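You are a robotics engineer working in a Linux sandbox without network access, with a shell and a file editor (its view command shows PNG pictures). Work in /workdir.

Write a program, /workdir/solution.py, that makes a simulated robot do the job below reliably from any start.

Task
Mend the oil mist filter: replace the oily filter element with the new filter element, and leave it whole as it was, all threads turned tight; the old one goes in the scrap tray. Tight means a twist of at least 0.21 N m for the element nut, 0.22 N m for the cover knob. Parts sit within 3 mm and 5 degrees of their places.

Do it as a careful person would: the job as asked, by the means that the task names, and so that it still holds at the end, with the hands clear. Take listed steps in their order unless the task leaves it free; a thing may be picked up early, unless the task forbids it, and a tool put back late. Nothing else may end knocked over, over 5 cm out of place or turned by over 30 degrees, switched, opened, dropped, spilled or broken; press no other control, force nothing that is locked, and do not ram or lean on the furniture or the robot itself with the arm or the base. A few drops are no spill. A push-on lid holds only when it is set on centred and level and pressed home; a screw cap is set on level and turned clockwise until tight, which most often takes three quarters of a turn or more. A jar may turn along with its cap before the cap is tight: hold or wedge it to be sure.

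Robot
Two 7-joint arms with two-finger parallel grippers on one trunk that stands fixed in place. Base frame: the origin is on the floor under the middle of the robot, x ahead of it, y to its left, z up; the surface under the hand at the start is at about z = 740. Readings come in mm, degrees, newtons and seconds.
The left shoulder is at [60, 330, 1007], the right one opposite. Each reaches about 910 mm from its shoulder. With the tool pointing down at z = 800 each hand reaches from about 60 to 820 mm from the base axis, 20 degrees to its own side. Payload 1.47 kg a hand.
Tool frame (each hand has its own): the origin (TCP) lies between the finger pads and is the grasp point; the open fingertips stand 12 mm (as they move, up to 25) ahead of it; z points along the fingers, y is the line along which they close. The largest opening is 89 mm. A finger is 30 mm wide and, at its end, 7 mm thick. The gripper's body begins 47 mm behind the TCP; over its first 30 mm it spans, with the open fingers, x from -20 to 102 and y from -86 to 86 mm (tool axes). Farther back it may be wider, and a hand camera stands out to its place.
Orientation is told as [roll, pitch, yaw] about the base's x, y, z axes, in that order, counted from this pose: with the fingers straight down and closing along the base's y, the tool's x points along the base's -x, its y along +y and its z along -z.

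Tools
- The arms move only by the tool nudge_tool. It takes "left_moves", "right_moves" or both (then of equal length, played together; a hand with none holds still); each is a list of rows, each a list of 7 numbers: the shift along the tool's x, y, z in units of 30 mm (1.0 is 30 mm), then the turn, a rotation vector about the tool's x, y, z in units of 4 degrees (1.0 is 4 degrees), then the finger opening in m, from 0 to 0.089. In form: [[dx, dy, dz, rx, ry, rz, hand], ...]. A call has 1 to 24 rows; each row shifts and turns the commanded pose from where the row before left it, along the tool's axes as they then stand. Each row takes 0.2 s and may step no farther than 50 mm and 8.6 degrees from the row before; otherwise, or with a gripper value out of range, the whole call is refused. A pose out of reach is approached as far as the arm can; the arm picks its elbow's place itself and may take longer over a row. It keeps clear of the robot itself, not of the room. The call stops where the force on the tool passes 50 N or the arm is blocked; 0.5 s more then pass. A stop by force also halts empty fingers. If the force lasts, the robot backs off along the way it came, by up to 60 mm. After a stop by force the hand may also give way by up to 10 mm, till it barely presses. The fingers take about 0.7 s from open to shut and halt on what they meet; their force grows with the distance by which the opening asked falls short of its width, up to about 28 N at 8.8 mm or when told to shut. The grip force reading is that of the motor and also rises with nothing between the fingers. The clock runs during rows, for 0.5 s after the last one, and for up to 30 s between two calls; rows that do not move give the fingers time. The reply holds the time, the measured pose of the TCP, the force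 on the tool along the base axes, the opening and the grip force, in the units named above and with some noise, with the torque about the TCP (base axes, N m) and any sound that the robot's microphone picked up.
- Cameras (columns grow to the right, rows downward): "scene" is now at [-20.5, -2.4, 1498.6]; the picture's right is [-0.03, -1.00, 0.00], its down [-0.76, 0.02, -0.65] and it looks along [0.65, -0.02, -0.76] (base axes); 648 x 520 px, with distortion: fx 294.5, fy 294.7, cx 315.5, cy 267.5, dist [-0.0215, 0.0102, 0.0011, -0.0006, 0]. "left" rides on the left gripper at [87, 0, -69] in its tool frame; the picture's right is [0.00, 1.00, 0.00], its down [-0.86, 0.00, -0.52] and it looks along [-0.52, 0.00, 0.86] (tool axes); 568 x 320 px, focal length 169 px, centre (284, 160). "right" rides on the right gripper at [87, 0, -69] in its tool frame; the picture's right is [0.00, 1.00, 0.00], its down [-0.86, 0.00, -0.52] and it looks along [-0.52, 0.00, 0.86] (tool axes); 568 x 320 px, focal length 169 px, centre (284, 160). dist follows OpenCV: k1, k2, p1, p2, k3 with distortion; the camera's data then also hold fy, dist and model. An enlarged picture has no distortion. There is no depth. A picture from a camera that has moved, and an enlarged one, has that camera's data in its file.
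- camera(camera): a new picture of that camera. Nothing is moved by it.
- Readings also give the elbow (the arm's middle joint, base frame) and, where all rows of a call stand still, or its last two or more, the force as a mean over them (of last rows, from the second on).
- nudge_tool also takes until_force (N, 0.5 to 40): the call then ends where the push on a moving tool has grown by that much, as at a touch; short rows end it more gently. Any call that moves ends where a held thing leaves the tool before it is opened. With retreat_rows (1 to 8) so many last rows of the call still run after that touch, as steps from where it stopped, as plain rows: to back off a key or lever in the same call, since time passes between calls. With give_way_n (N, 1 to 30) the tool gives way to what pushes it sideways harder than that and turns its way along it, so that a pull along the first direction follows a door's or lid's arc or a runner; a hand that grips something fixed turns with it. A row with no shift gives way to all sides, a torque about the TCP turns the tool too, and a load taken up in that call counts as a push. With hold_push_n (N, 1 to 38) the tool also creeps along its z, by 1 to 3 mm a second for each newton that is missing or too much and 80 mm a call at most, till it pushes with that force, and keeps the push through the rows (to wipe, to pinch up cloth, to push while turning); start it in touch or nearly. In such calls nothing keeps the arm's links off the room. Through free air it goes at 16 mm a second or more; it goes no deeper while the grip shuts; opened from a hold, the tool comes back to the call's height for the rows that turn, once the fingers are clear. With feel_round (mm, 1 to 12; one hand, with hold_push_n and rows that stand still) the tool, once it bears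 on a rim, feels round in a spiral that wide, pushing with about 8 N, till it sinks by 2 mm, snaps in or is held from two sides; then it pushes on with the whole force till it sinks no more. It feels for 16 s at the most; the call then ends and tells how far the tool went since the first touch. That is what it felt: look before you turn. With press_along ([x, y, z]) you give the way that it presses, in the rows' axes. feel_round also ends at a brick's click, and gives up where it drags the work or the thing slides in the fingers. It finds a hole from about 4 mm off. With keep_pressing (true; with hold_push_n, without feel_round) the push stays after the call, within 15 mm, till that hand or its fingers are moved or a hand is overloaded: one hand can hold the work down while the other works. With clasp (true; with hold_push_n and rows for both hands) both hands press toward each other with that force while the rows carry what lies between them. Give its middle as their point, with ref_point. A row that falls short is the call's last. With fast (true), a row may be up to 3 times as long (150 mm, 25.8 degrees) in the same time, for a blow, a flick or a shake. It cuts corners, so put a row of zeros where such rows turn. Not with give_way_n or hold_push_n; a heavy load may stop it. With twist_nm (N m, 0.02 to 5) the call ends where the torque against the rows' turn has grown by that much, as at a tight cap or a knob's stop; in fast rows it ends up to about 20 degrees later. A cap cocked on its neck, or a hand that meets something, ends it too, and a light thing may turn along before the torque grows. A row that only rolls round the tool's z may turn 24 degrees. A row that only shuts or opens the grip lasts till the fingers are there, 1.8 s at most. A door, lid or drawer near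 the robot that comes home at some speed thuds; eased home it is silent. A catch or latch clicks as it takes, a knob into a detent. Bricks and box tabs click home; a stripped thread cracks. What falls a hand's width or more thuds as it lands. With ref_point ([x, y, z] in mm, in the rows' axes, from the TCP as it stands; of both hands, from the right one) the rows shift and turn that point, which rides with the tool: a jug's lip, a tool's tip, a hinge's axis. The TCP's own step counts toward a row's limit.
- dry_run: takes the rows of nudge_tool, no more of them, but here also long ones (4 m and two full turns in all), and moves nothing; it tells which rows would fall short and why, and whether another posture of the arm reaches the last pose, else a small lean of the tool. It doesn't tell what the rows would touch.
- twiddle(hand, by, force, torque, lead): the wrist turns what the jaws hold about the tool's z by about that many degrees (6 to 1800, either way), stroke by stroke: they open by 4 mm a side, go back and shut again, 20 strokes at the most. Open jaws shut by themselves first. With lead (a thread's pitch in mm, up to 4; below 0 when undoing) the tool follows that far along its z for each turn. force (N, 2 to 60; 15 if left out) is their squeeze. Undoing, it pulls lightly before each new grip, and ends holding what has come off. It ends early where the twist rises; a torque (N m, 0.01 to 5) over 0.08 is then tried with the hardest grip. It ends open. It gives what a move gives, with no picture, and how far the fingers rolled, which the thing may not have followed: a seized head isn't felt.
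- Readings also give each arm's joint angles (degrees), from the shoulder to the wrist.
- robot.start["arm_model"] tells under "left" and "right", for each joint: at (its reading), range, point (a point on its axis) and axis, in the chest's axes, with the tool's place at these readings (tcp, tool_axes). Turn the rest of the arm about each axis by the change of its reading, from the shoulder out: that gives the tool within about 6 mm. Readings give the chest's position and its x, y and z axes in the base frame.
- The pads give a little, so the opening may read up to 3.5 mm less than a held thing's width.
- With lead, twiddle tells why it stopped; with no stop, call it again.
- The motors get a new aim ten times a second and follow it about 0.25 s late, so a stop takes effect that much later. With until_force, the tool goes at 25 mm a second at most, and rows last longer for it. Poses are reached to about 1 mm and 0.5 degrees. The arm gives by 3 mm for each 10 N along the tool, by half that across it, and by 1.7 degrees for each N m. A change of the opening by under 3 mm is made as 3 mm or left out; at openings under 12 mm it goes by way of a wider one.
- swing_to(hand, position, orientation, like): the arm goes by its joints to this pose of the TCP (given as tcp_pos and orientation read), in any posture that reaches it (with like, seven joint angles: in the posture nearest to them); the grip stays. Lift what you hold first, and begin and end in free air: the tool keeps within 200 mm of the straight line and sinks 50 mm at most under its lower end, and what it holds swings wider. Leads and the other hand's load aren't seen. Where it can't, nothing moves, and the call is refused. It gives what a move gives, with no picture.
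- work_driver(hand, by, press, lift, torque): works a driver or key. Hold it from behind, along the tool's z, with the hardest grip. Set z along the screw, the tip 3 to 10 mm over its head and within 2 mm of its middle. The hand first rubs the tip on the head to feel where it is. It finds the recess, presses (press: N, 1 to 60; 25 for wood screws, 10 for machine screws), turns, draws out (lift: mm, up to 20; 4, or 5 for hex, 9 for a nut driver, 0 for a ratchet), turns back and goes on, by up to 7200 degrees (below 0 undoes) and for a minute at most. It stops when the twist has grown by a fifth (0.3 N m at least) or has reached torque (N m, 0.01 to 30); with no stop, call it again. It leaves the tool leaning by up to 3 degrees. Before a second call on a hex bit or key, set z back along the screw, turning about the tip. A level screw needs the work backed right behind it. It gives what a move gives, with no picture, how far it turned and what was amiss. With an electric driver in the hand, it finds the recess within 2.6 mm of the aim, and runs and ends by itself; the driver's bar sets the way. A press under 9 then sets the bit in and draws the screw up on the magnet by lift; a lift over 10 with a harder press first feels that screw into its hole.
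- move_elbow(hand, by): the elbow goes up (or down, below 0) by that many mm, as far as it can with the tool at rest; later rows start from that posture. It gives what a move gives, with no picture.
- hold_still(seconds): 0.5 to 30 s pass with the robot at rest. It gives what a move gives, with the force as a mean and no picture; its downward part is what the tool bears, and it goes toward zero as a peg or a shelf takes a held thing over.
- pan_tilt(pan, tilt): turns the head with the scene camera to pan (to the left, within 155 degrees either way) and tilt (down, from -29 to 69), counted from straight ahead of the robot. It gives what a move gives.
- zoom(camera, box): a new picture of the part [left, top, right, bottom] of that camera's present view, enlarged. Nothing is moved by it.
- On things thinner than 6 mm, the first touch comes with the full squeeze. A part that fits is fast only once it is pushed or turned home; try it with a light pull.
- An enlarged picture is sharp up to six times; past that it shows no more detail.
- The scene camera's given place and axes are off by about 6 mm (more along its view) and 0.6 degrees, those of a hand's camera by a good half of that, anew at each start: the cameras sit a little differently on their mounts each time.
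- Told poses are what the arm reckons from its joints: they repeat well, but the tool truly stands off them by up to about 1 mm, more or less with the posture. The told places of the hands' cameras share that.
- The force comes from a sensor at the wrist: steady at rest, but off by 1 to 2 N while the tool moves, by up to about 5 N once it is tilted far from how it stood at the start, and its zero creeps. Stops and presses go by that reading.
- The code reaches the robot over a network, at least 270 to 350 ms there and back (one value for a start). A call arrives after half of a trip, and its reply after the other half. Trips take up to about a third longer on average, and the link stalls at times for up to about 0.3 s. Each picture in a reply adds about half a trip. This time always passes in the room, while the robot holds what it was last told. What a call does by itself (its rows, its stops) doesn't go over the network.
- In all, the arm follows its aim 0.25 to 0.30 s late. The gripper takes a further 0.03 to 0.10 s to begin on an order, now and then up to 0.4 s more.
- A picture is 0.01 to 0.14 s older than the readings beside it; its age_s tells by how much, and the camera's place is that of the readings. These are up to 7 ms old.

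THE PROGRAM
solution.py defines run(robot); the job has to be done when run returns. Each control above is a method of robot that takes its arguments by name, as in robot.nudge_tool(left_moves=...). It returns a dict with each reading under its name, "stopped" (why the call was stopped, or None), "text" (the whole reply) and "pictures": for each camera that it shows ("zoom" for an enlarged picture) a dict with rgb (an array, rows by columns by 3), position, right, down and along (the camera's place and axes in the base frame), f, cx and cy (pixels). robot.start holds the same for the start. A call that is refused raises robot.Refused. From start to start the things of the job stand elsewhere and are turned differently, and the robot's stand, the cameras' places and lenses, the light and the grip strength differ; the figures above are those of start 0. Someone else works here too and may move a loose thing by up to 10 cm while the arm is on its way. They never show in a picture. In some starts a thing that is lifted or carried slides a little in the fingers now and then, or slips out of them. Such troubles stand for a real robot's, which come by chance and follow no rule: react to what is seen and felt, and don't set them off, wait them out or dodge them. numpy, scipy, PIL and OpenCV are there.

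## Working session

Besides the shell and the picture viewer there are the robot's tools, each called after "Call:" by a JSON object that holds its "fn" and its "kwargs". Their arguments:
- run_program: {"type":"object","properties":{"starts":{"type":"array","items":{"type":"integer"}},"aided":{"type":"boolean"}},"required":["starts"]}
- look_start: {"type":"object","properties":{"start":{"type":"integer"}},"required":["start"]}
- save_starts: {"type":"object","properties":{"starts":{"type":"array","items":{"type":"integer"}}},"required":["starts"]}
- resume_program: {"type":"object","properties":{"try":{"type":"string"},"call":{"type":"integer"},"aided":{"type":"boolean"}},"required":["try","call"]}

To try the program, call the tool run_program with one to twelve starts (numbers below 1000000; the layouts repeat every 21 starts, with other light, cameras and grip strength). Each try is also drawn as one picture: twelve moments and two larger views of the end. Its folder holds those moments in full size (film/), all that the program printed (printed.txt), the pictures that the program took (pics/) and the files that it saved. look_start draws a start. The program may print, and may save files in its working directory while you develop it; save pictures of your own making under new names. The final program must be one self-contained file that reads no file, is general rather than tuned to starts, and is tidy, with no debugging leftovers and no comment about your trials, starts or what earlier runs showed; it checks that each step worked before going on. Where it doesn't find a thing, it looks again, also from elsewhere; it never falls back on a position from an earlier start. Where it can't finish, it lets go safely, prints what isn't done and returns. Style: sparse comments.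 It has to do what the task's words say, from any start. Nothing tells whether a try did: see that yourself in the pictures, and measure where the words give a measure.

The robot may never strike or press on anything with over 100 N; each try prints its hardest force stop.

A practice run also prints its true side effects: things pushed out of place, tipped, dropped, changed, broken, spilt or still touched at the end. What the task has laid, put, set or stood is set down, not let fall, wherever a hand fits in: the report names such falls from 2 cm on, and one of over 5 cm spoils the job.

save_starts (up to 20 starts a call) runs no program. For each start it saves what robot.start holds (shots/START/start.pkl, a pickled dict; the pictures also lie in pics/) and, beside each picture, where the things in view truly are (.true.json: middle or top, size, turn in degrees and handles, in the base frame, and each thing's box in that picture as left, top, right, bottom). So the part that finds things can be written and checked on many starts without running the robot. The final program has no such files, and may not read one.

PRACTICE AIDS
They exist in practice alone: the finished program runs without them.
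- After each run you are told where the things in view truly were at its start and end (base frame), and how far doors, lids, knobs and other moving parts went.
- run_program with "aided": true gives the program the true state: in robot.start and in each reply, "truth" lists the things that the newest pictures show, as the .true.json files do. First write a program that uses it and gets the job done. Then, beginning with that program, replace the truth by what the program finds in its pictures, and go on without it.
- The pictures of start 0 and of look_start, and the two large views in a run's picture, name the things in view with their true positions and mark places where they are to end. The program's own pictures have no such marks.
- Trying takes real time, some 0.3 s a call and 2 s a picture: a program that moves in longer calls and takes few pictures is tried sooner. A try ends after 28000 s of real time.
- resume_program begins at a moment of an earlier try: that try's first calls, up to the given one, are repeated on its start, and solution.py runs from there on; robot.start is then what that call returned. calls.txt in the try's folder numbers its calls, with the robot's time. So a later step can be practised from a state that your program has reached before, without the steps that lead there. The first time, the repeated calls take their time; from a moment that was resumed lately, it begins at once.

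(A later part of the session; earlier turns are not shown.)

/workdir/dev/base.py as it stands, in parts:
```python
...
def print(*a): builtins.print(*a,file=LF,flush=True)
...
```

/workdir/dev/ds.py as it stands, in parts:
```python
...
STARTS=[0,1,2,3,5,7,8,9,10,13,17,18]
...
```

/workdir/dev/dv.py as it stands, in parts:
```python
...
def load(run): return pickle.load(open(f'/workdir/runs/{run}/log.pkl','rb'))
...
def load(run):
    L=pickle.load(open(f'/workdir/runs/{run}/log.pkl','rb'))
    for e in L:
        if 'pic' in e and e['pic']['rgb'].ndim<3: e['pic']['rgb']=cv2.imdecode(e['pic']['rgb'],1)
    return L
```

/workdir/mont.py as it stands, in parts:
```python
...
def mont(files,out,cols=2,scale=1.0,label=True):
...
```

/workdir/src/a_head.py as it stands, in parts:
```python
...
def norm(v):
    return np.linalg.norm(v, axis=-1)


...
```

```bash
cd /workdir && cat dev/base.py dev/e5.py dev/e6.py dev/kin.py
```

```text
import numpy as np, cv2, pickle
from scipy.spatial.transform import Rotation as Rot
np.set_printoptions(precision=2,suppress=True,linewidth=200)
R0=np.diag([-1.,1,-1])
def ori(az,tilt=0,spin=180):
    return Rot.from_euler('zyz',[spin,-tilt,az],degrees=True).as_matrix()@R0
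def tips(w): return 12+np.sqrt(55**2-(35.465-(89-w)/2)**2)-42.04
LOG=[]
import builtins
LF=open('log.txt','w')
def print(*a): builtins.print(*a,file=LF,flush=True)
class Arm:
    def __init__(s,robot,hand='left'):
        s.r=robot;s.h=hand;s.take(robot.start);s.grip=0.089;s.sync()
    def sync(s): s.cp=s.p.copy();s.cR=s.R.copy()
    def take(s,r,show=False):
        s.last=r;h=s.h
        s.p=np.array(r[h+'_tcp_pos']);s.R=Rot.from_euler('xyz',r[h+'_orientation'],degrees=True).as_matrix()@R0
        s.f=np.array(r.get(h+'_mean force',r[h+'_wrist_force']));s.open=r[h+'_opening'];s.q=r[h+'_joint angles'];s.tq=r[h+'_torque']
        if show:
            ex=[l[:130] for l in r['text'].split('\n') if not l.startswith(('left','right','chest','head','clock'))]
            print(show,'t',r['clock'],'p',s.p,'o',r[h+'_orientation'],'f',s.f,'tq',s.tq,'op',s.open,r[h+'_grasp_force'],'q7',s.q[6],*ex)
        return r
    def call(s,rows,show,**k):
        r=s.take(s.r.nudge_tool(**{s.h+'_moves':[[float(v) for v in r] for r in rows]},**k),show)
        if r['stopped'] or 'hold_push_n' in k:
            if 'twist_nm' in k:
                d=Rot.from_matrix(s.cR.T@s.R).as_rotvec()
                m=s.cR.T@s.R;s.cR=s.cR@Rot.from_euler('z',np.arctan2(m[1,0]-m[0,1],m[0,0]+m[1,1])).as_matrix()
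            s.cp[2]=s.p[2]
        else:
            for w in rows:
                s.cp=s.cp+s.cR@np.array(w[:3])*30;s.cR=s.cR@Rot.from_rotvec(np.array(w[3:6])*4,degrees=True).as_matrix()
        return r
    def rows(s,p,R,step=45,turn=8):
        rv=Rot.from_matrix(s.cR.T@R).as_rotvec()
        n=int(max(1,np.ceil(np.linalg.norm(p-s.cp)/step),np.ceil(np.degrees(np.linalg.norm(rv))/turn)))
        out=[];Rc=s.cR
        for i in range(n):
            out.append([*(Rc.T@(p-s.cp)/n/30),*(np.degrees(rv)/n/4),s.grip]);Rc=Rc@Rot.from_rotvec(rv/n).as_matrix()
        return out
    def go(s,p,R=None,step=45,turn=8,show='go',still=0,**k):
        R=s.cR if R is None else R
        rows=s.rows(np.array(p,float),R,step,turn)+[[0,0,0,0,0,0,s.grip]]*still
        for i in range(0,len(rows),24):
            r=s.call(rows[i:i+24],show,**k)
            if r['stopped']:break
        return r
    def settle(s,p,R=None):
        R=s.cR if R is None else R
        for i in range(3):
            s.go(p,R,still=2,show='settle')
            e=s.p-p
            if np.hypot(e[0],e[1])<0.6:break
            s.cp=s.cp+0.8*e;s.cR=Rot.from_rotvec(0.7*Rot.from_matrix(s.R@s.cR.T).as_rotvec()).as_matrix()@s.cR
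    def swing(s,p,R,like=None):
        o=Rot.from_matrix(R@R0).as_euler('xyz',degrees=True)
        k={} if like is None else {'like':like}
        r=s.take(s.r.swing_to(hand=s.h,position=[float(v) for v in p],orientation=[float(v) for v in o],**k),'swing');s.cp=np.array(p,float);s.cR=R
        return r
    def fingers(s,mm,still=0,show='grip'):
        s.grip=mm/1000
        return s.call([[0,0,0,0,0,0,s.grip]]*(1+still),show)
    def rollrows(s,deg,rate=24):
        n=max(1,int(np.ceil(abs(deg)/rate)));return [[0,0,0,0,0,deg/n/4,s.grip]]*n
    def roll(s,deg,rate=24,show='roll',**k):
        return s.call(s.rollrows(deg,rate),show,**k)
    def pic(s,tag,at=None,size=None,cam=None):
        cam=cam or s.h
        if at is None: r=s.r.camera(camera=cam);p=r['pictures'][cam]
        else:
            if cam==s.h:
                c=s.p+s.R@[87,0,-69];A=s.R@np.array([[0,1,0],[-.856,0,-.517],[-.517,0,.856]]).T;f,cx,cy,W,Hh=168.7,284,160,568,320
            else:
                q=s.r.start['pictures'].get('scene') or SC[0];c=q['position'];A=np.array([q['right'],q['down'],q['along']]).T;f,cx,cy=q['f'],q['cx'],q['cy'];W,Hh=648,520
            v=A.T@(np.array(at)-c);u=cx+f*v[0]/v[2];w=cy+f*v[1]/v[2];hh=max(f*size/2/v[2],Hh/12);hw=hh*W/Hh
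            hh=min(hh,Hh/2);hw=min(hw,W/2)
            u=np.clip(u,hw,W-hw);w=np.clip(w,hh,Hh-hh)
            r=s.r.zoom(camera=cam,box=[int(u-hw),int(w-hh),int(u+hw),int(w+hh)]);p=r['pictures']['zoom']
        LOG.append(dict(tag=tag,pic=p,p=s.p.copy(),R=s.R.copy(),open=s.open,truth=r.get('truth')))
        if r.get('truth'):
            for o in r['truth']: TR[o['name']]=o
        return p
TR={}
def tr(*names):
    for o in TR.values():
        if any(n in o['name'] for n in names): print('   T',o['name'],o.get('centre'),o.get('yaw'),o.get('tilt'))
def azim(p): return np.degrees(np.arctan2(p[1]-330,p[0]-60))
def undo(a,H,w,ztip,name,pitch=1.0):
    z=ztip+tips(w);az=azim(H)
    a.grip=(w+16)/1000
    a.go([*H,z+30],ori(az));a.go([*H,z],still=2)
    a.pic(name+'_open',[*H,ztip+8],70)
    a.roll(150+a.q[6],still=0) if 0 else a.roll(150+a.q[6])
    for k in range(16):
        f0=a.f[2];a.grip=0
        rows=[[0,0,0,0,0,0,0]]
        if k==0:
            a.fingers(0)
            for j in range(3): a.roll(-1.5,show='  brk')
            rows=a.rollrows(-295.5)
        else: rows+=a.rollrows(-300)
        a.call(rows+[[0,0,-(pitch*300/360+4)/30,0,0,0,0]]+[[0]*7]*3,'pull')
        z+=pitch*300/360
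        if a.p[2]>z+2.2:
            print('free after',k+1);break
        a.grip=(w+10)/1000
        a.call([[0,0,4/30,0,0,0,0],[0,0,0,0,0,0,a.grip]]+a.rollrows(300),False)
    r=a.go([*H,z+45],until_force=6)
    if r['stopped']: raise SystemExit
    a.roll(150)
def park(a,P,h,w,name,R=None):
    a.go([*P,a.cp[2]],R);a.go([*P,750+h+8]);a.go([*P,750+h-25],until_force=4,step=4);a.go(a.cp,still=3)
    a.fingers(min(89,w+16));a.go(a.cp+[0,0,45]);a.pic(name+'_parked',[*P,a.cp[2]-70],110);tr(name)

def test(a,H,w,ztip,name,mode):
    a.grip=(w+16)/1000
    a.go([*H,ztip+tips(w)+30],ori(azim(H)));a.settle(np.array([*H,ztip+tips(w)]))
    a.roll(100+a.q[6]);a.fingers(0,2);a.pic('x',[*H,900],50);tr(name)
    for j in range(6): a.call(a.rollrows(-3)+[[0]*7]*2,'  loosen')
    a.roll(-162);a.pic('x',[*H,900],50);tr(name)
    if mode in(0,1):
        a.roll(130)
        for j in range(45):
            a.call(a.rollrows(3)+[[0]*7]*2,'  tight')
            if abs(a.tq[2])>(0.4 if mode==0 else 1.2):break
    elif mode==2:
        a.roll(240,rate=24,twist_nm=0.1);a.call([[0]*7]*3,'  rest');a.pic('x',[*H,900],50);tr(name)
        a.roll(40,rate=2,twist_nm=0.2);a.call([[0]*7]*3,'  rest')
    elif mode==3:
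        a.roll(240,rate=12,twist_nm=0.3);a.call([[0]*7]*3,'  rest')
    elif mode==4:
        a.take(a.r.twiddle(hand='left',by=400,force=25,torque=0.3,lead=1.0),'twiddle');a.sync()
    a.pic('x',[*H,900],50);tr(name)
    a.fingers(w+14,2);a.roll(a.q[6]);a.go([*H,ztip+tips(w)+30],ori(azim(H)))
def run(robot):
  try:
    for o in robot.start['truth']:TR[o['name']]=o
    a=Arm(robot);b=Arm(robot,'right');H=np.array(TR['filter cover']['centre'][:2]);az=azim(H)
    mode={687:0,732:1,765:2,731:3,808:4}[int(TR['new filter element']['centre'][0])]
    b.go([250,-450,1100]);a.swing([H[0]-60,H[1],1040],ori(az),[20,0,0,90,0,80,0])
    test(a,H,36,901,'knob',mode)
    undo(a,H,36,901,'knob');a.pic('knob_held',a.p+[0,0,-15],70);tr('knob')
    park(a,H+[-80,150],tips(36)+3,36,'knob')
    a.grip=0.089
    a.go([*a.cp[:2],960]);a.go([*H,960],ori(az,45));a.go([*H,880],step=20,still=2);a.fingers(0,2)
    assert not a.go([*H,1000],step=15,until_force=12)['stopped']
    P=H+[90,300]
    park(a,P,78,60,'cover',ori(azim(P),45))
    a.go([*a.cp[:2],980]);a.go([*H,980],ori(az))
    test(a,H,28,873,'nut',mode)
  finally: pickle.dump(LOG,open('log.pkl','wb'))
def undo(a,H,w,ztip):
    z=ztip+tips(w);az=azim(H)
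    a.grip=(w+16)/1000
    a.go([*H,z+30],ori(az));a.go([*H,z],still=2)
    a.roll(150+a.q[6])
    for k in range(14):
        a.grip=0
        a.call([[0]*7]+a.rollrows(-300)+[[0,0,-(.83+4)/30,0,0,0,0]]+[[0]*7]*3,'pull')
        z+=.83
        if a.p[2]>z+2.2: break
        a.grip=(w+10)/1000
        a.call([[0,0,4/30,0,0,0,0],[0,0,0,0,0,0,a.grip]]+a.rollrows(300),False)
    r=a.go([*H,z+45],until_force=6)
    if r['stopped']: a.sync()
    a.roll(a.q[6])
def tiles(a,tag):
    a.pic(tag)
    for i in (0,1):
        for j in (0,1):
            r=a.r.zoom(camera='left',box=[284*i,160*j,284*i+284,160*j+160])
            LOG.append(dict(tag=f'{tag}_t{i}{j}',pic=r['pictures']['zoom'],p=a.p.copy(),R=a.R.copy(),open=a.open,truth=r.get('truth')))
            for o in r.get('truth') or []:TR[o['name']]=o
def go(a,*x,**k):
    for i in range(3):
        if not a.go(*x,**k)['stopped']:return
        a.sync()
def drop(a,H,name,tag,rng,size):
    az=azim(H);out=np.array([np.cos(np.radians(az)),np.sin(np.radians(az))]);side=np.array([-out[1],out[0]])
    z=a.cp[2]
    go(a,[*(H-70*out),z],still=2);a.pic(tag+'_aim',[*H,860],170);a.pic(tag+'_aimheld',a.p+a.R[:,2]*8,size)
    ang=rng.uniform(-120,120);d=rng.uniform(60,200)
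    P=H+d*(side*np.cos(np.radians(ang))-out*np.sin(np.radians(ang))*.6)
    go(a,[*(P-(P-a.cp[:2])/np.linalg.norm(P-a.cp[:2])*60),z])
    rows=a.rows(np.array([*P,z]),a.cR,step=15)
    for r in rows[1:]:r[6]=0.089
    a.grip=0.089;a.call(rows+[[0]*6+[.089]]*5,'drop');a.sync()
    go(a,[H[0]-90,H[1],1040],ori(az,25),still=2);tiles(a,tag+'_over');tr(name)
    o=[o for o in TR.values() if name in o['name']][0];C=np.array(o['centre'])
    if C[2]<730:return
    a.pic(tag+'_z',C,150)
    az=azim(C);out=np.array([np.cos(np.radians(az)),np.sin(np.radians(az))]);side=np.array([-out[1],out[0]])
    for k,s in enumerate((-1,1)):
        Q=C[:2]-50*out+s*70*side;Q[0]=min(Q[0],H[0]+80)
        go(a,[*Q,970],ori(azim(Q),25),still=2);a.pic(f'{tag}_c{k}',C,150)
def run(robot):
  try:
    for o in robot.start['truth']:TR[o['name']]=o
    a=Arm(robot);b=Arm(robot,'right');H=np.array(TR['filter cover']['centre'][:2]);az=azim(H)
    rng=np.random.default_rng(int(abs(a.p[0]*10+a.p[1]*1000)))
    b.go([250,-450,1100]);S=np.array([520,130,1060.]);a.swing(S,ori(azim(S),25),[20,0,0,90,0,80,0]);a.go(S,still=2)
    print(robot.dry_run(left_moves=[[0,0,1,0,0,0,.089]]))
    print(robot.dry_run(left_moves=[[0,0,1,0,0,0,.089],[15,0,5,0,0,0,.089],[0,0,0,0,0,50,.089]]))
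    print(robot.dry_run(left_moves=[[0,0,0,0,0,50,.089]]))
    tiles(a,'first');a.pic('first_z',[*H,860],200)
    a.go([H[0]-90,H[1],1040],ori(az,25),still=2);a.pic('cal0',[*H,880],130)
    a.go([*H,965],ori(az),still=2);a.pic('cal1',[*H,905],80)
    a.roll(120);a.pic('cal2',[*H,905],80)
    a.roll(-240);a.pic('cal3',[*H,905],80)
    a.roll(120)
    undo(a,H,36,901);drop(a,H,'knob','knob',rng,70)
    go(a,[*H,965],ori(az,45),still=2);a.pic('cover_above',[*H,880],110);go(a,[*H,880],step=20,still=2);a.fingers(0,2);a.pic('cover_grip',[*H,890],110)
    go(a,[*H,1000],step=15,until_force=12);drop(a,H,'cover','cover',rng,110) if 0 else drop(a,H,'filter cover','cover',rng,110)
    go(a,[*H,965],ori(az),still=2);a.pic('nut_above',[*H,885],80)
    undo(a,H,28,873);drop(a,H,'nut','nut',rng,70)
    a.grip=0.062
    go(a,[*H,960],ori(az),still=2);a.pic('disc_above',[*H,885],80);go(a,[*H,863.5+tips(44)],step=15,still=2);a.fingers(0,2)
    go(a,[*H,950],step=10);drop(a,H,'disc','disc',rng,80)
    a.grip=0.07
    go(a,[*H,960],ori(az,40),still=2);a.pic('old_above',[*H,870],90);go(a,[*H,848],step=20,still=2);a.fingers(0,2)
    go(a,[*H,970],step=15);drop(a,H,'oily','old',rng,90)
    N=np.array(TR['new filter element']['centre'])
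    if N[2]==780 and np.linalg.norm(N[:2]-H)>125:
        go(a,[*N[:2],970],ori(azim(N),45));go(a,[*N[:2],860],still=2);a.pic('new_pre',N,110);tr('new');N=np.array(TR['new filter element']['centre'])
        go(a,[*N[:2],860]);go(a,[*N[:2],796],until_force=6);a.fingers(0,2);go(a,[*N[:2],970]);go(a,[*H,970],ori(az,45));drop(a,H,'new','new',rng,90)
  finally:
    for e in LOG: e['pic']=dict(e['pic'],rgb=cv2.imencode('.png',e['pic']['rgb'])[1])
    pickle.dump(LOG,open('log.pkl','wb'))
import numpy as np,pickle
from scipy.spatial.transform import Rotation as Rot
from scipy.optimize import least_squares
s=pickle.load(open('/workdir/shots/0/start.pkl','rb'))
def fk(hand,q):
    m=s['arm_model'][hand]
    R=np.eye(3);t=np.zeros(3);pts=[]
    for p,a,d in zip(m['point'],m['axis'],np.radians(np.array(q)-m['at'])):
        p=np.array(p);a=np.array(a);a=a/np.linalg.norm(a)
        pts.append(R@p+t)
        Ri=Rot.from_rotvec(a*d).as_matrix()
        t=t+R@(p-Ri@p);R=R@Ri
    c=np.array(s['chest position'])
    return R@np.array(m['tcp'])+t+c,R@np.array(m['tool_axes']).T,np.array(pts)+c
R0=np.diag([-1.,1,-1])
def ori(az,tilt,spin):
    return Rot.from_euler('z',az,degrees=True).as_matrix()@Rot.from_euler('y',-tilt,degrees=True).as_matrix()@Rot.from_euler('z',spin,degrees=True).as_matrix()@R0
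def ik(hand,p,R,q0=None):
    m=s['arm_model'][hand];q0=np.array(m['at'] if q0 is None else q0);rg=np.array(m['range'])
    def f(q):
        a,b,_=fk(hand,q)
        return np.r_[a-p,300*Rot.from_matrix(b@R.T).as_rotvec(),0.002*(q-q0)]
    r=least_squares(f,q0,bounds=(rg[:,0],rg[:,1]))
    return r.x,np.linalg.norm(r.fun[:6])
if __name__=='__main__':
    np.set_printoptions(precision=0,suppress=True)
    for p,t in [((590,180,923),0),((690,80,923),0),((690,80,950),0),((690,80,980),0),((690,80,1000),0),((690,80,1000),20),((690,80,1000),30),((845,8,800),30),((845,8,800),40),((845,8,800),45),((817,-60,800),40),((817,-60,800),45),((817,-60,800),55),((729,-124,800),30),((635,-190,800),20),((635,-190,800),30),((635,-190,900),30)]:
        az=np.degrees(np.arctan2(p[1]-330,p[0]-60))
        q,e=ik('left',np.array(p),ori(az,t,180),[40,0,0,100,0,90,0])
        print(p,t,round(az),q,round(e,1))
```

```bash
cd /workdir && cat dev/t4.py dev/t5.py dev/t9.py dev/t10.py dev/t11.py dev/dv.py dev/ds.py mont.py; ls runs runs/009_start0 runs/009_start0/* | head -80
```

```text
exec(open('dev/ds.py').read())
for f in ('a_head','b_parts','c_view','d_find','e_hand'): exec(open(f'src/{f}.py').read())
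def white_of(pic):
    v=View(pic,np.zeros(6),np.ones(3));P=grid(np.arange(480,800,8.),np.arange(-150,450,8.),[750.]);r,c,k=v.pixels(v.project(P));px=v.smooth[r[k],c[k]]
    return np.median(px[px[:,1]<1.06*(px[:,0]+px[:,2])/2],0)
def show(v,shape,pose,txt='',crop=(300,300),zoom=1):
    im=np.ascontiguousarray(v.rgb[...,::-1]).astype(np.uint8);im[v.blind>0]//=2;im[v.blind>0,2]+=60
    im=cv2.resize(im,None,fx=zoom,fy=zoom,interpolation=cv2.INTER_CUBIC)
    m=shape.marks(3.);p,t,s=outline(m,np.array(pose[0],float)[None],np.array(pose[1],float)[None],v.at)
    for u in (v.project(p[0][s[0]&(m[6]<0)])+.5)*zoom-.5:
        if 0<=u[0]<im.shape[1] and 0<=u[1]<im.shape[0]: cv2.circle(im,(int(round(u[0])),int(round(u[1]))),1,(0,255,0),-1)
    if crop:
        u=v.project(np.array(pose[0],float))*zoom;u=np.clip(u,np.array(crop)/2,np.array(im.shape[1::-1])-np.array(crop)/2);im=cv2.getRectSubPix(im,crop,(float(int(u[0])),float(int(u[1]))))
    cv2.putText(im,txt,(3,14),0,0.5,(0,255,255),1);return im
FILTER=HOUSING_SHAPE+KNOB_SHAPE.raised(158.5)+Shape([(21.5,120,TOP)],[(29,60,146)],[(19,120,ANY,'blue')])
PART=dict(knob=KNOB,cover=COVER,nut=NUT,disc=DISC,old=OLD,new=NEW)
def sphere(n):
    i=np.arange(n)+.5;z=1-2*i/n;p=i*2.399963;return np.c_[np.sqrt(1-z*z)*np.cos(p),np.sqrt(1-z*z)*np.sin(p),z]

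import os
CL=float(os.environ.get('CL',1))
def mk(e,x,w,pic=None):
    v=View(pic or e['pic'],x[3:],w)
    for b in hand_blocks(e['open']): v.hide(e['p']+b@e['R'].T)
    return v
FA=float(os.environ.get('FA',.6))
exec(open('dev/t4.py').read())
import time
CAL={};ims=[]
for s in STARTS:
    E={e['tag']:e for e in load(f'009_start{s}')};H=np.array(truth(E['cal0'],'knob')['centre'][:2])
    w=white_of(E['first']['pic']);v=View(E['first']['pic'],np.zeros(6),w);t=time.time()
    C=grid(np.arange(350,900,3.),np.arange(-300,600,3.),[750.]);sc=match([v],FILTER,C,np.tile(UP,(len(C),1)),2)
    b=C[sc.argmax()];far=norm(C-b)>25
    txt=f'{s} w{w.astype(int)} first {b[:2]-H} {sc.max():.2f} 2nd {sc[far].max():.2f} t{time.time()-t:.1f}'
    vs=[View(E[f'cal{k}']['pic'],np.zeros(6),w) for k in range(4)]
    h,m,q=calibrate(vs,b);x=np.r_[h,m];print(s,x-[*H,750,0,0,0,0,0,0],round(q,2),[round(score_of([v],KNOB.shape,Pose(h+158.5*UP,UP)),2) for v in vs])
    CAL[s]=(x,w)
pickle.dump(CAL,open('dev/cal9.pkl','wb'))
exec(open('dev/t4.py').read())
CAL=pickle.load(open('dev/cal9.pkl','rb'));POSE=pickle.load(open('dev/pose9.pkl','rb'))
D={k:[] for k in PART};ims=[]
for s in STARTS:
    E={e['tag']:e for e in load(f'009_start{s}')};x,w=CAL[s]
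    for k in PART:
        if (s,k) in POSE and POSE[s,k][2][2]<800:
            for t in('_c0','_c1','_z'): D[k].append((View(E[k+t]['pic'],x[3:],w),Pose(*POSE[s,k][:2])))
            if (s,k) in[(2,'disc'),(18,'disc'),(5,'disc'),(2,'old'),(7,'old'),(18,'nut')]: ims.append(show(D[k][-2][0],Shape([(1,0,ANY)]),POSE[s,k],f'{s} {k} {POSE[s,k][3]}',(280,280),1.7))
    for t in('cal1','cal2','cal3'): D['knob'].append((View(E[t]['pic'],x[3:],w),Pose(x[:3]+158.5*UP,UP)))
mont(ims,'pics/a.png',6)
for k,P in PART.items():
    print(k)
    for ring in P.shape.rings+[('w',w) for w in P.shape.walls]:
        best=[]
        for dr in np.arange(-1.5,1.6,.25):
            for dh in ([0] if ring[0]=='w' else np.arange(-2.5,2.6,.5)): best.append((dr,dh))
        tot=np.zeros(len(best));n=0
        for v,p in D[k]:
            sh=Shape([],[ring[1]]) if ring[0]=='w' else Shape([ring])
            m=sh.marks(2.);pt,tn,ok=[a[0] for a in outline(m,p.centre[None],p.axis[None],v.at)]
            if ok.sum()<4:continue
            pt,tn=pt[ok],tn[ok];rad=pt-p.centre;rad=unit(rad-np.outer(rad@p.axis,p.axis));nr=unit((v.project(pt+.2*tn)-v.project(pt))[:,::-1]*[1,-1])
            uv=v.project(pt[None]+np.array(best)[:,0,None,None]*rad+np.array(best)[:,1,None,None]*p.axis)
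            g=norm(v.sample(uv+nr*.7)-v.sample(uv-nr*.7));tot+=(g/(g+6)).sum(1);n+=len(pt)
        print('   ',ring,np.array(best[tot.argmax()]),(tot.max()/max(n,1)).round(2),(tot[len(best)//2]/max(n,1)).round(2),n)
exec(open('dev/t4.py').read())
import time
CAL=pickle.load(open('dev/cal9.pkl','rb'));POSE=pickle.load(open('dev/pose9.pkl','rb'))
def stitched(E,tag):
    a=E[tag]['pic'];big=np.zeros((640,1136,3),np.float32)
    for i in(0,1):
        for j in(0,1):
            t=E[f'{tag}_t{i}{j}']['pic']['rgb'];big[320*j:320*j+320,568*i:568*i+568]=t*(a['rgb'][160*j:160*j+160,284*i:284*i+284].mean()/t.mean())
    return dict(a,rgb=big,f=2*a['f'],cx=2*a['cx'],cy=2*a['cy'])
for s in STARTS[int(sys.argv[1])::2]:
    E={e['tag']:e for e in load(f'009_start{s}')};x,w=CAL[s];row=[];H=x[:3]
    v=mk(E['first'],x,w);B=find_board(v,H);T=find_tray(v);row.append(f"B{(B.centre-H)[:2].round()}{B.half[0]:.0f} T{(T.centre-truth(E['first'],'scrap')['top'])[:2].round()}")
    for k,P in PART.items():
        if k+'_z' not in E or k not in sys.argv[2:]:continue
        o=truth(E[k+'_z'],k)
        if not o or (s in(1,10) and k in('nut','disc','old')):continue
        e=E[k+'_over'];v=mk(e,x,w,stitched(E,k+'_over'));c=np.array(o['centre'])
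        for n in PART:
            if n!=k and (s,n) in POSE and truth(e,n) and norm(POSE[s,n][2]-truth(e,n)['centre'])<15 and POSE[s,n][2][2]<800: v.hide(cylinder(Pose(*POSE[s,n][:2]),PART[n].girth+3,PART[n].half+3))
        o2=truth(e,'new')
        if k!='new' and o2 and o2['tilt']==0:v.hide(cylinder(Pose(np.array(o2['centre']),UP),26,33))
        v.hide(B.centre+grid((-400,400),(163,400),(5,))@B.axes.T)
        if k=='cover':
            v.hide(T.corners(6));v.hide(cylinder(Pose(H+20*UP,UP),75,20))
            cv2.polylines(v.blind,[cv2.convexHull(v.project(B.corners()[1::2]).astype(np.int32))],True,1,9)
        F=grid(np.arange(250,950,4.),np.arange(-400,700,4.),[750.]);F=F[(norm(F-H)>30)&(norm(F-H)<520)];F[B.outside(F)>0,2]=740
        t=time.time();pr=resting_poses(v,P,F,8);t1=time.time()-t
        hit=[i for i,p in enumerate(pr) if norm(v.project(p[0])-v.project(c))/v.scale(c)<P.size*.7]
        txt=f"{k} #{hit[0] if hit else 'X'}"
        if hit:
            t=time.time();vs=[mk(E[k+q],x,w) for q in('_z','_c0','_c1')];n=pr[hit[0]].centre
            p=any_pose(vs,P,n,150 if norm(n-H)<110 else 20);tl=angle_between(p.axis,UP);tt=o['tilt']
            if P.symmetric: tt=min(tt,180-tt)
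            bad=norm(p.centre-c)>5 or abs(tl-tt)>10 or ((s,k) in POSE and not P.symmetric and p.axis@POSE[s,k][1]<0)
            txt+=f" q{score_of(vs,P.shape,p):.2f}"+(f" BAD e{norm(p.centre-c):.0f} t{tl:.0f}/{tt}" if bad else '')
        row.append(txt)
    print(s,' | '.join(row),f'{t1:.0f}s {time.time()-t:.0f}s',flush=True)
exec(open('dev/t4.py').read())
CAL=pickle.load(open('dev/cal9.pkl','rb'));ims=[]
for s in STARTS:
    E={e['tag']:e for e in load(f'009_start{s}')};x,w=CAL[s];row=[]
    for t in('first','knob_over'):
        v=mk(E[t],x,w);T=find_tray(v);o=truth(E[t],'scrap')
        m,_=plan_view(v,'grey',750)
        if t=='first':ims.append(cv2.cvtColor(m.astype(np.uint8)*255,cv2.COLOR_GRAY2BGR)[::-1,::-1])
        B=Box(patches(m)[0],740,750)
        row.append(f"{(T.centre-o['top'])[:2] if T else None} {T.half[:2] if T else ''} B {(B.centre-x[:3])[:2].round()} {B.half[:2].round()}")
    print(s,*row)
mont(ims[:8],'pics/a.png',4,.8)
import pickle,numpy as np,cv2,sys
from scipy.spatial.transform import Rotation as Rot
np.set_printoptions(precision=2,suppress=True,linewidth=200)
sys.path.insert(0,'/workdir')
from mont import mont
def load(run): return pickle.load(open(f'/workdir/runs/{run}/log.pkl','rb'))
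def draw(v,items,outline,txt='',zoom=1,crop=None):
    im=np.ascontiguousarray(v.rgb[...,::-1]).astype(np.uint8)
    im=cv2.resize(im,None,fx=zoom,fy=zoom,interpolation=cv2.INTER_CUBIC)
    for sh,c,a in items:
        off,_=outline(sh,np.array(c,float),np.array(a,float),v.at,3)
        for u in (v.project(c+off)+.5)*zoom-.5:
            if 0<=u[0]<im.shape[1] and 0<=u[1]<im.shape[0]: cv2.circle(im,(int(round(u[0])),int(round(u[1]))),1 if zoom>1 else 0,(0,255,0),-1)
    if crop:
        u=(v.project(np.array(items[0][1],float))*zoom).astype(int);im=cv2.getRectSubPix(im,crop,(float(u[0]),float(u[1])))
    cv2.putText(im,txt,(3,12),0,0.45,(0,255,255),1)
    return im
def load(run):
    L=pickle.load(open(f'/workdir/runs/{run}/log.pkl','rb'))
    for e in L:
        if 'pic' in e and e['pic']['rgb'].ndim<3: e['pic']['rgb']=cv2.imdecode(e['pic']['rgb'],1)
    return L
exec(open('dev/dv.py').read())
STARTS=[0,1,2,3,5,7,8,9,10,13,17,18]
NAME=dict(knob='cover knob',cover='filter cover',nut='element nut',disc='pressure disc',old='oily filter element',new='new filter element')
def truth(e,k):
    for o in e['truth'] or []:
        if o['name']==NAME.get(k,k):return o
import sys,cv2,numpy as np
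def mont(files,out,cols=2,scale=1.0,label=True):
    ims=[cv2.imread(f) if isinstance(f,str) else f for f in files]
    ims=[cv2.resize(i,None,fx=scale,fy=scale,interpolation=cv2.INTER_CUBIC if scale>1 else cv2.INTER_AREA) for i in ims]
    h=max(i.shape[0] for i in ims); w=max(i.shape[1] for i in ims)
    rows=(len(ims)+cols-1)//cols
    M=np.zeros((rows*h,cols*w,3),np.uint8)
    for k,i in enumerate(ims):
        i=i.copy()
        if label and isinstance(files[k],str): cv2.putText(i,files[k].split('/')[-1],(3,12),0,0.4,(0,255,255),1)
        M[k//cols*h:k//cols*h+i.shape[0],k%cols*w:k%cols*w+i.shape[1]]=i
    cv2.imwrite(out,M)
if __name__=='__main__':
    mont(sys.argv[4:],sys.argv[1],int(sys.argv[2]),float(sys.argv[3]))
runs/009_start0/calls.txt
runs/009_start0/film.png
runs/009_start0/log.pkl
runs/009_start0/log.txt
runs/009_start0/printed.txt
runs/009_start0/solution.py

runs:
002_start0
003_start0
004_start0
005_start0
005_start10
005_start13
006_start0
006_start10
006_start13
006_start5
007_start0
008_start0
008_start1
008_start2
008_start3
008_start4
009_start0
009_start1
009_start10
009_start13
009_start17
009_start18
009_start2
009_start3
009_start5
009_start7
009_start8
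009_start9

runs/009_start0:
calls.txt
film
film.png
log.pkl
log.txt
pics
printed.txt
solution.py

runs/009_start0/film:
00_0s.png
01_18s.png
02_38s.png
03_64s.png
04_87s.png
05_109s.png
06_140s.png
07_167s.png
08_207s.png
09_246s.png
10_289s.png
11_330s.png

runs/009_start0/pics:
000_left.json
000_left.png
000_right.json
000_right.png
000_scene.json
000_scene.png
008_left.json
008_left.png
009_zoom.json
009_zoom.png
010_zoom.json
010_zoom.png
011_zoom.json
011_zoom.png
012_zoom.json
012_zoom.png
013_zoom.json
013_zoom.png
```

View /workdir/start0/pics/000_scene.png

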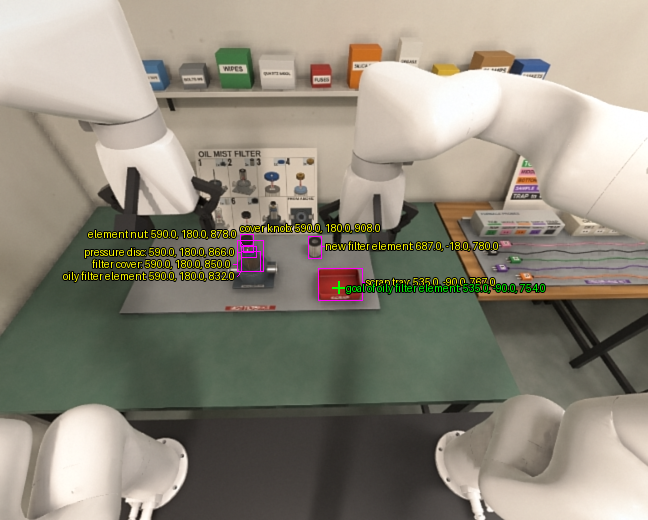

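```bash
cd /workdir && cat > /tmp/v.py <<'E'
exec(open('dev/t4.py').read())
E={e['tag']:e for e in load('009_start0')}
print(list(E))
mont([E[t]['pic']['rgb'][...,::-1].copy() for t in ('first','first_t00','first_t01','first_t10','first_t11','cal0','cal1','cover_grip','nut_aim','nut_aimheld','disc_aim','old_aim')],'pics/a.png',3,1)
E
python3 /tmp/v.py; ls pics; cat runs/009_start0/printed.txt | head -30; head -c 3000 runs/009_start0/log.txt
```

```text
['first', 'first_t00', 'first_t01', 'first_t10', 'first_t11', 'first_z', 'cal0', 'cal1', 'cal2', 'cal3', 'knob_aim', 'knob_aimheld', 'knob_over', 'knob_over_t00', 'knob_over_t01', 'knob_over_t10', 'knob_over_t11', 'knob_z', 'knob_c0', 'knob_c1', 'cover_above', 'cover_grip', 'cover_aim', 'cover_aimheld', 'cover_over', 'cover_over_t00', 'cover_over_t01', 'cover_over_t10', 'cover_over_t11', 'cover_z', 'cover_c0', 'cover_c1', 'nut_above', 'nut_aim', 'nut_aimheld', 'nut_over', 'nut_over_t00', 'nut_over_t01', 'nut_over_t10', 'nut_over_t11', 'nut_z', 'nut_c0', 'nut_c1', 'disc_above', 'disc_aim', 'disc_aimheld', 'disc_over', 'disc_over_t00', 'disc_over_t01', 'disc_over_t10', 'disc_over_t11', 'disc_z', 'disc_c0', 'disc_c1', 'old_above', 'old_aim', 'old_aimheld', 'old_over', 'old_over_t00', 'old_over_t01', 'old_over_t10', 'old_over_t11', 'old_z', 'old_c0', 'old_c1', 'new_pre', 'new_aim', 'new_aimheld', 'new_over', 'new_over_t00', 'new_over_t01', 'new_over_t10', 'new_over_t11', 'new_z', 'new_c0', 'new_c1']
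a.png
m0.png
m1.png
go t 2.7 p [ 249.5 -450.4 1100. ] o [0.1, 0.0, 0.1] f [-0.2  0.1  0.1] tq [-0.01, -0.02, 0.0] op 88.8 0.0 q7 -160.6
swing t 6.2 p [ 520.1  129.6 1059.8] o [0.2, 25.0, 156.8] f [0.3 0.1 0.1] tq [-0.01, 0.03, -0.01] op 88.8 0.1 q7 -10.0
go t 7.7 p [ 519.9  129.8 1059.8] o [0.1, 25.0, 156.6] f [ 0.22 -0.04  0.08] tq [0.01, 0.01, 0.01] op 88.8 0.1 q7 -10.1
{'stopped': None, 'text': 'every row is in reach', 'every row is in reach': '', 'truth': [{'name': 'new filter element', 'centre': [687.0, -18.0, 780.0], 'size': [46.0, 46.0, 60.0], 'yaw': 30.0, 'tilt': 0, 'foot_top_z': [750.0, 810.0]}, {'name': 'pressure disc', 'centre': [590.0, 180.0, 866.0], 'size': [44.0, 44.0, 8.0], 'yaw': -90.0, 'tilt': 0, 'foot_top_z': [862.0, 870.0]}, {'name': 'filter cover', 'centre': [590.0, 180.0, 850.0], 'size': [68.0, 68.0, 96.0], 'yaw': -90.0, 'tilt': 0, 'foot_top_z': [802.0, 898.0]}, {'name': 'element nut', 'centre': [590.0, 180.0, 878.0], 'size': [28.0, 28.0, 16.0], 'yaw': -90.0, 'tilt': 0, 'foot_top_z': [870.0, 886.0]}, {'name': 'cover knob', 'centre': [590.0, 180.0, 908.0], 'size': [36.0, 36.0, 21.0], 'yaw': -90.0, 'tilt': 0, 'foot_top_z': [898.0, 919.0]}, {'name': 'oily filter element', 'centre': [590.0, 180.0, 832.0], 'size': [46.0, 46.0, 60.0], 'yaw': -90.0, 'tilt': 0, 'foot_top_z': [802.0, 862.0]}, {'name': 'scrap', 'top': [535.0, -90.0, 754.0], 'size': [124.0, 94.0], 'yaw': -90.0}, {'name': 'mist filter housing', 'centre': [590.0, 180.0, 828.0], 'size': [152.0, 110.0, 157.0], 'yaw': -90.0, 'tilt': 0, 'foot_top_z': [750.0, 907.0]}, {'name': 'mist filter kit board', 'centre': [620.0, 180.0, 749.0], 'size': [780.0, 330.0, 19.0], 'yaw': -90.0, 'tilt': 0, 'foot_top_z': [740.0, 759.0]}, {'name': 'scrap tray', 'centre': [535.0, -90.0, 767.0], 'size': [130.0, 100.0, 35.0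], 'yaw': -90.0, 'tilt': 0, 'foot_top_z': [750.0, 785.0]}, {'name': 'mist filter leaflet', 'centre': [890.0, 180.0, 873.0], 'size': [420.0, 193.0, 265.0], 'yaw': -90.0, 'tilt': 0, 'foot_top_z': [740.0, 1005.0]}], 'pictures': {}}
{'stopped': None, 'text': 'left hand would fall short: row 2, 3 (row 2: the arm is stretched; short by 214.0 mm and 0.0 degrees; no clear posture reaches the last pose from here)', 'left hand would fall short': 'row 2, 3 (row 2: the arm is stretched; short by 214.0 mm and 0.0 degrees; no clear posture reaches the last pose from here)', 'truth': [{'name': 'new filter element', 'centre': [687.0, -18.0, 780.0], 'size': [46.0, 46.0, 60.0], 'yaw': 30.0, 'tilt': 0, 'foot_top_z': [750.0, 810.0]}, {'name': 'pressure disc', 'centre': [590.0, 180.0, 866.0], 'size': [44.0, 44.0, 8.0], 'yaw': -90.0, 'tilt': 0, 'foot_top_z': [862.0, 870.0]}, {'name': 'filter cover', 'centre': [590.0, 180.0, 850.0], 'size': [68.0, 68.0, 96.0], 'yaw': -90.0, 'tilt': 0, 'foot_top_z': [802.0, 898.0]}, {'name': 'element nut', 'centre': [590.0, 180.0, 878.0], 'size': [28.0, 28.0, 16.0], 'yaw': -90.0, 'tilt': 0, 'foot_top_z': [870.0, 886.0]}, {'name': 'cover knob', 'centre': [590.0, 180.0, 908.0], 'size': [36.0, 
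```

View /workdir/pics/a.png

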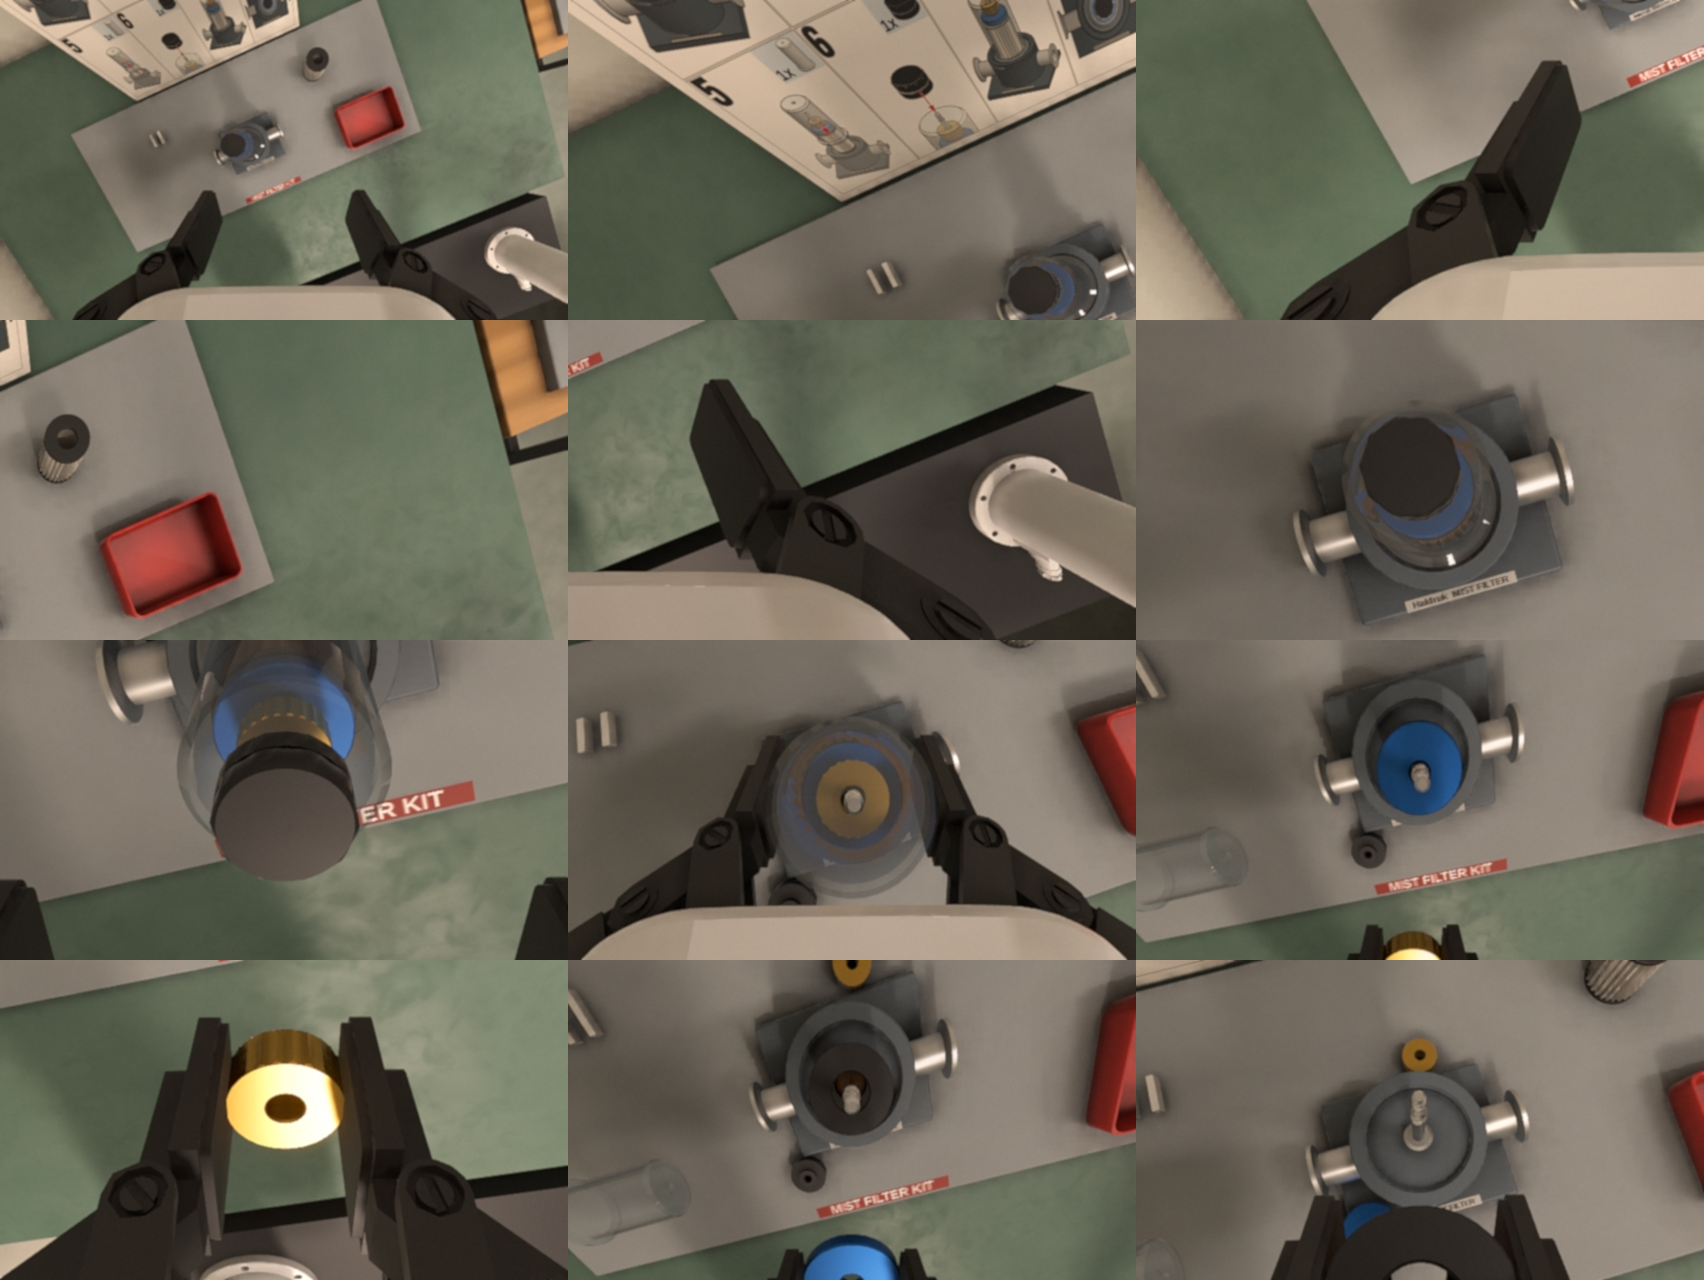

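```bash
cd /workdir && cat > /tmp/v.py <<'E'
exec(open('dev/t4.py').read())
CAL=pickle.load(open('dev/cal9.pkl','rb'))
for s in STARTS:
    L=load(f'009_start{s}');last={};out=[]
    for e in L:
        for o in e['truth'] or []:
            if o['name'] in('new filter element','scrap tray','mist filter housing','mist filter kit board'):
                c=np.array(o['centre'])
                if o['name'] in last and norm(c-last[o['name']])>1.5 and not e['tag'].startswith(('new_a','new_o','new_z','new_c')): out.append(f"{e['tag']}:{o['name'][:15]}{c-last[o['name']]}")
                last[o['name']]=c
    print(s,out)
E
python3 /tmp/v.py; grep -l "left the tool" runs/*/log.txt; grep -h "left the tool" runs/009*/log.txt | cut -c1-150
```

```text
0 []
1 ['old_aim:mist filter hou[-72.  22. 111.]', 'old_over:mist filter hou[ 127.  -17. -111.]']
2 ['knob_over:scrap tray[-1. -5.  0.]']
3 []
5 ['old_over:new filter elem[ 3. -1.  0.]']
7 []
8 []
9 []
10 ['old_aim:mist filter hou[-69.  26.  67.]', 'old_over:mist filter hou[ 26.  48. -67.]']
13 ['old_over:scrap tray[-1. -4.  0.]']
17 []
18 []
runs/008_start2/log.txt
runs/009_start1/log.txt
runs/009_start10/log.txt
go t 196.5 p [590.  180.1 924.6] o [-0.2, 0.2, 164.5] f [-0.5  0.8  2.1] tq [-0.02, -0.05, 0.01] op 5.2 22.6 q7 6.6 stopped in row 5 (left hand): the 
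go t 198.2 p [590.6 179.3 951.8] o [-0.3, 0.4, 164.5] f [-0.3 -0.1  0.6] tq [0.03, -0.05, 0.0] op 0.0 23.4 q7 6.1 stopped in row 3 (left hand): the he
pull t 163.1 p [670.9  74.9 904.5] o [1.0, 0.5, 130.9] f [-3.2 -7.5 -1.9] tq [-0.39, 0.18, -0.09] op 0.0 22.3 q7 -25.5 stopped in row 7 (left hand): t
go t 192.8 p [690.3  78.9 931.3] o [-0.1, 0.0, 158.4] f [ 0.8 -0.3  0.6] tq [-0.03, 0.03, 0.01] op 0.0 20.5 q7 0.8 stopped in row 5 (left hand): the h
```

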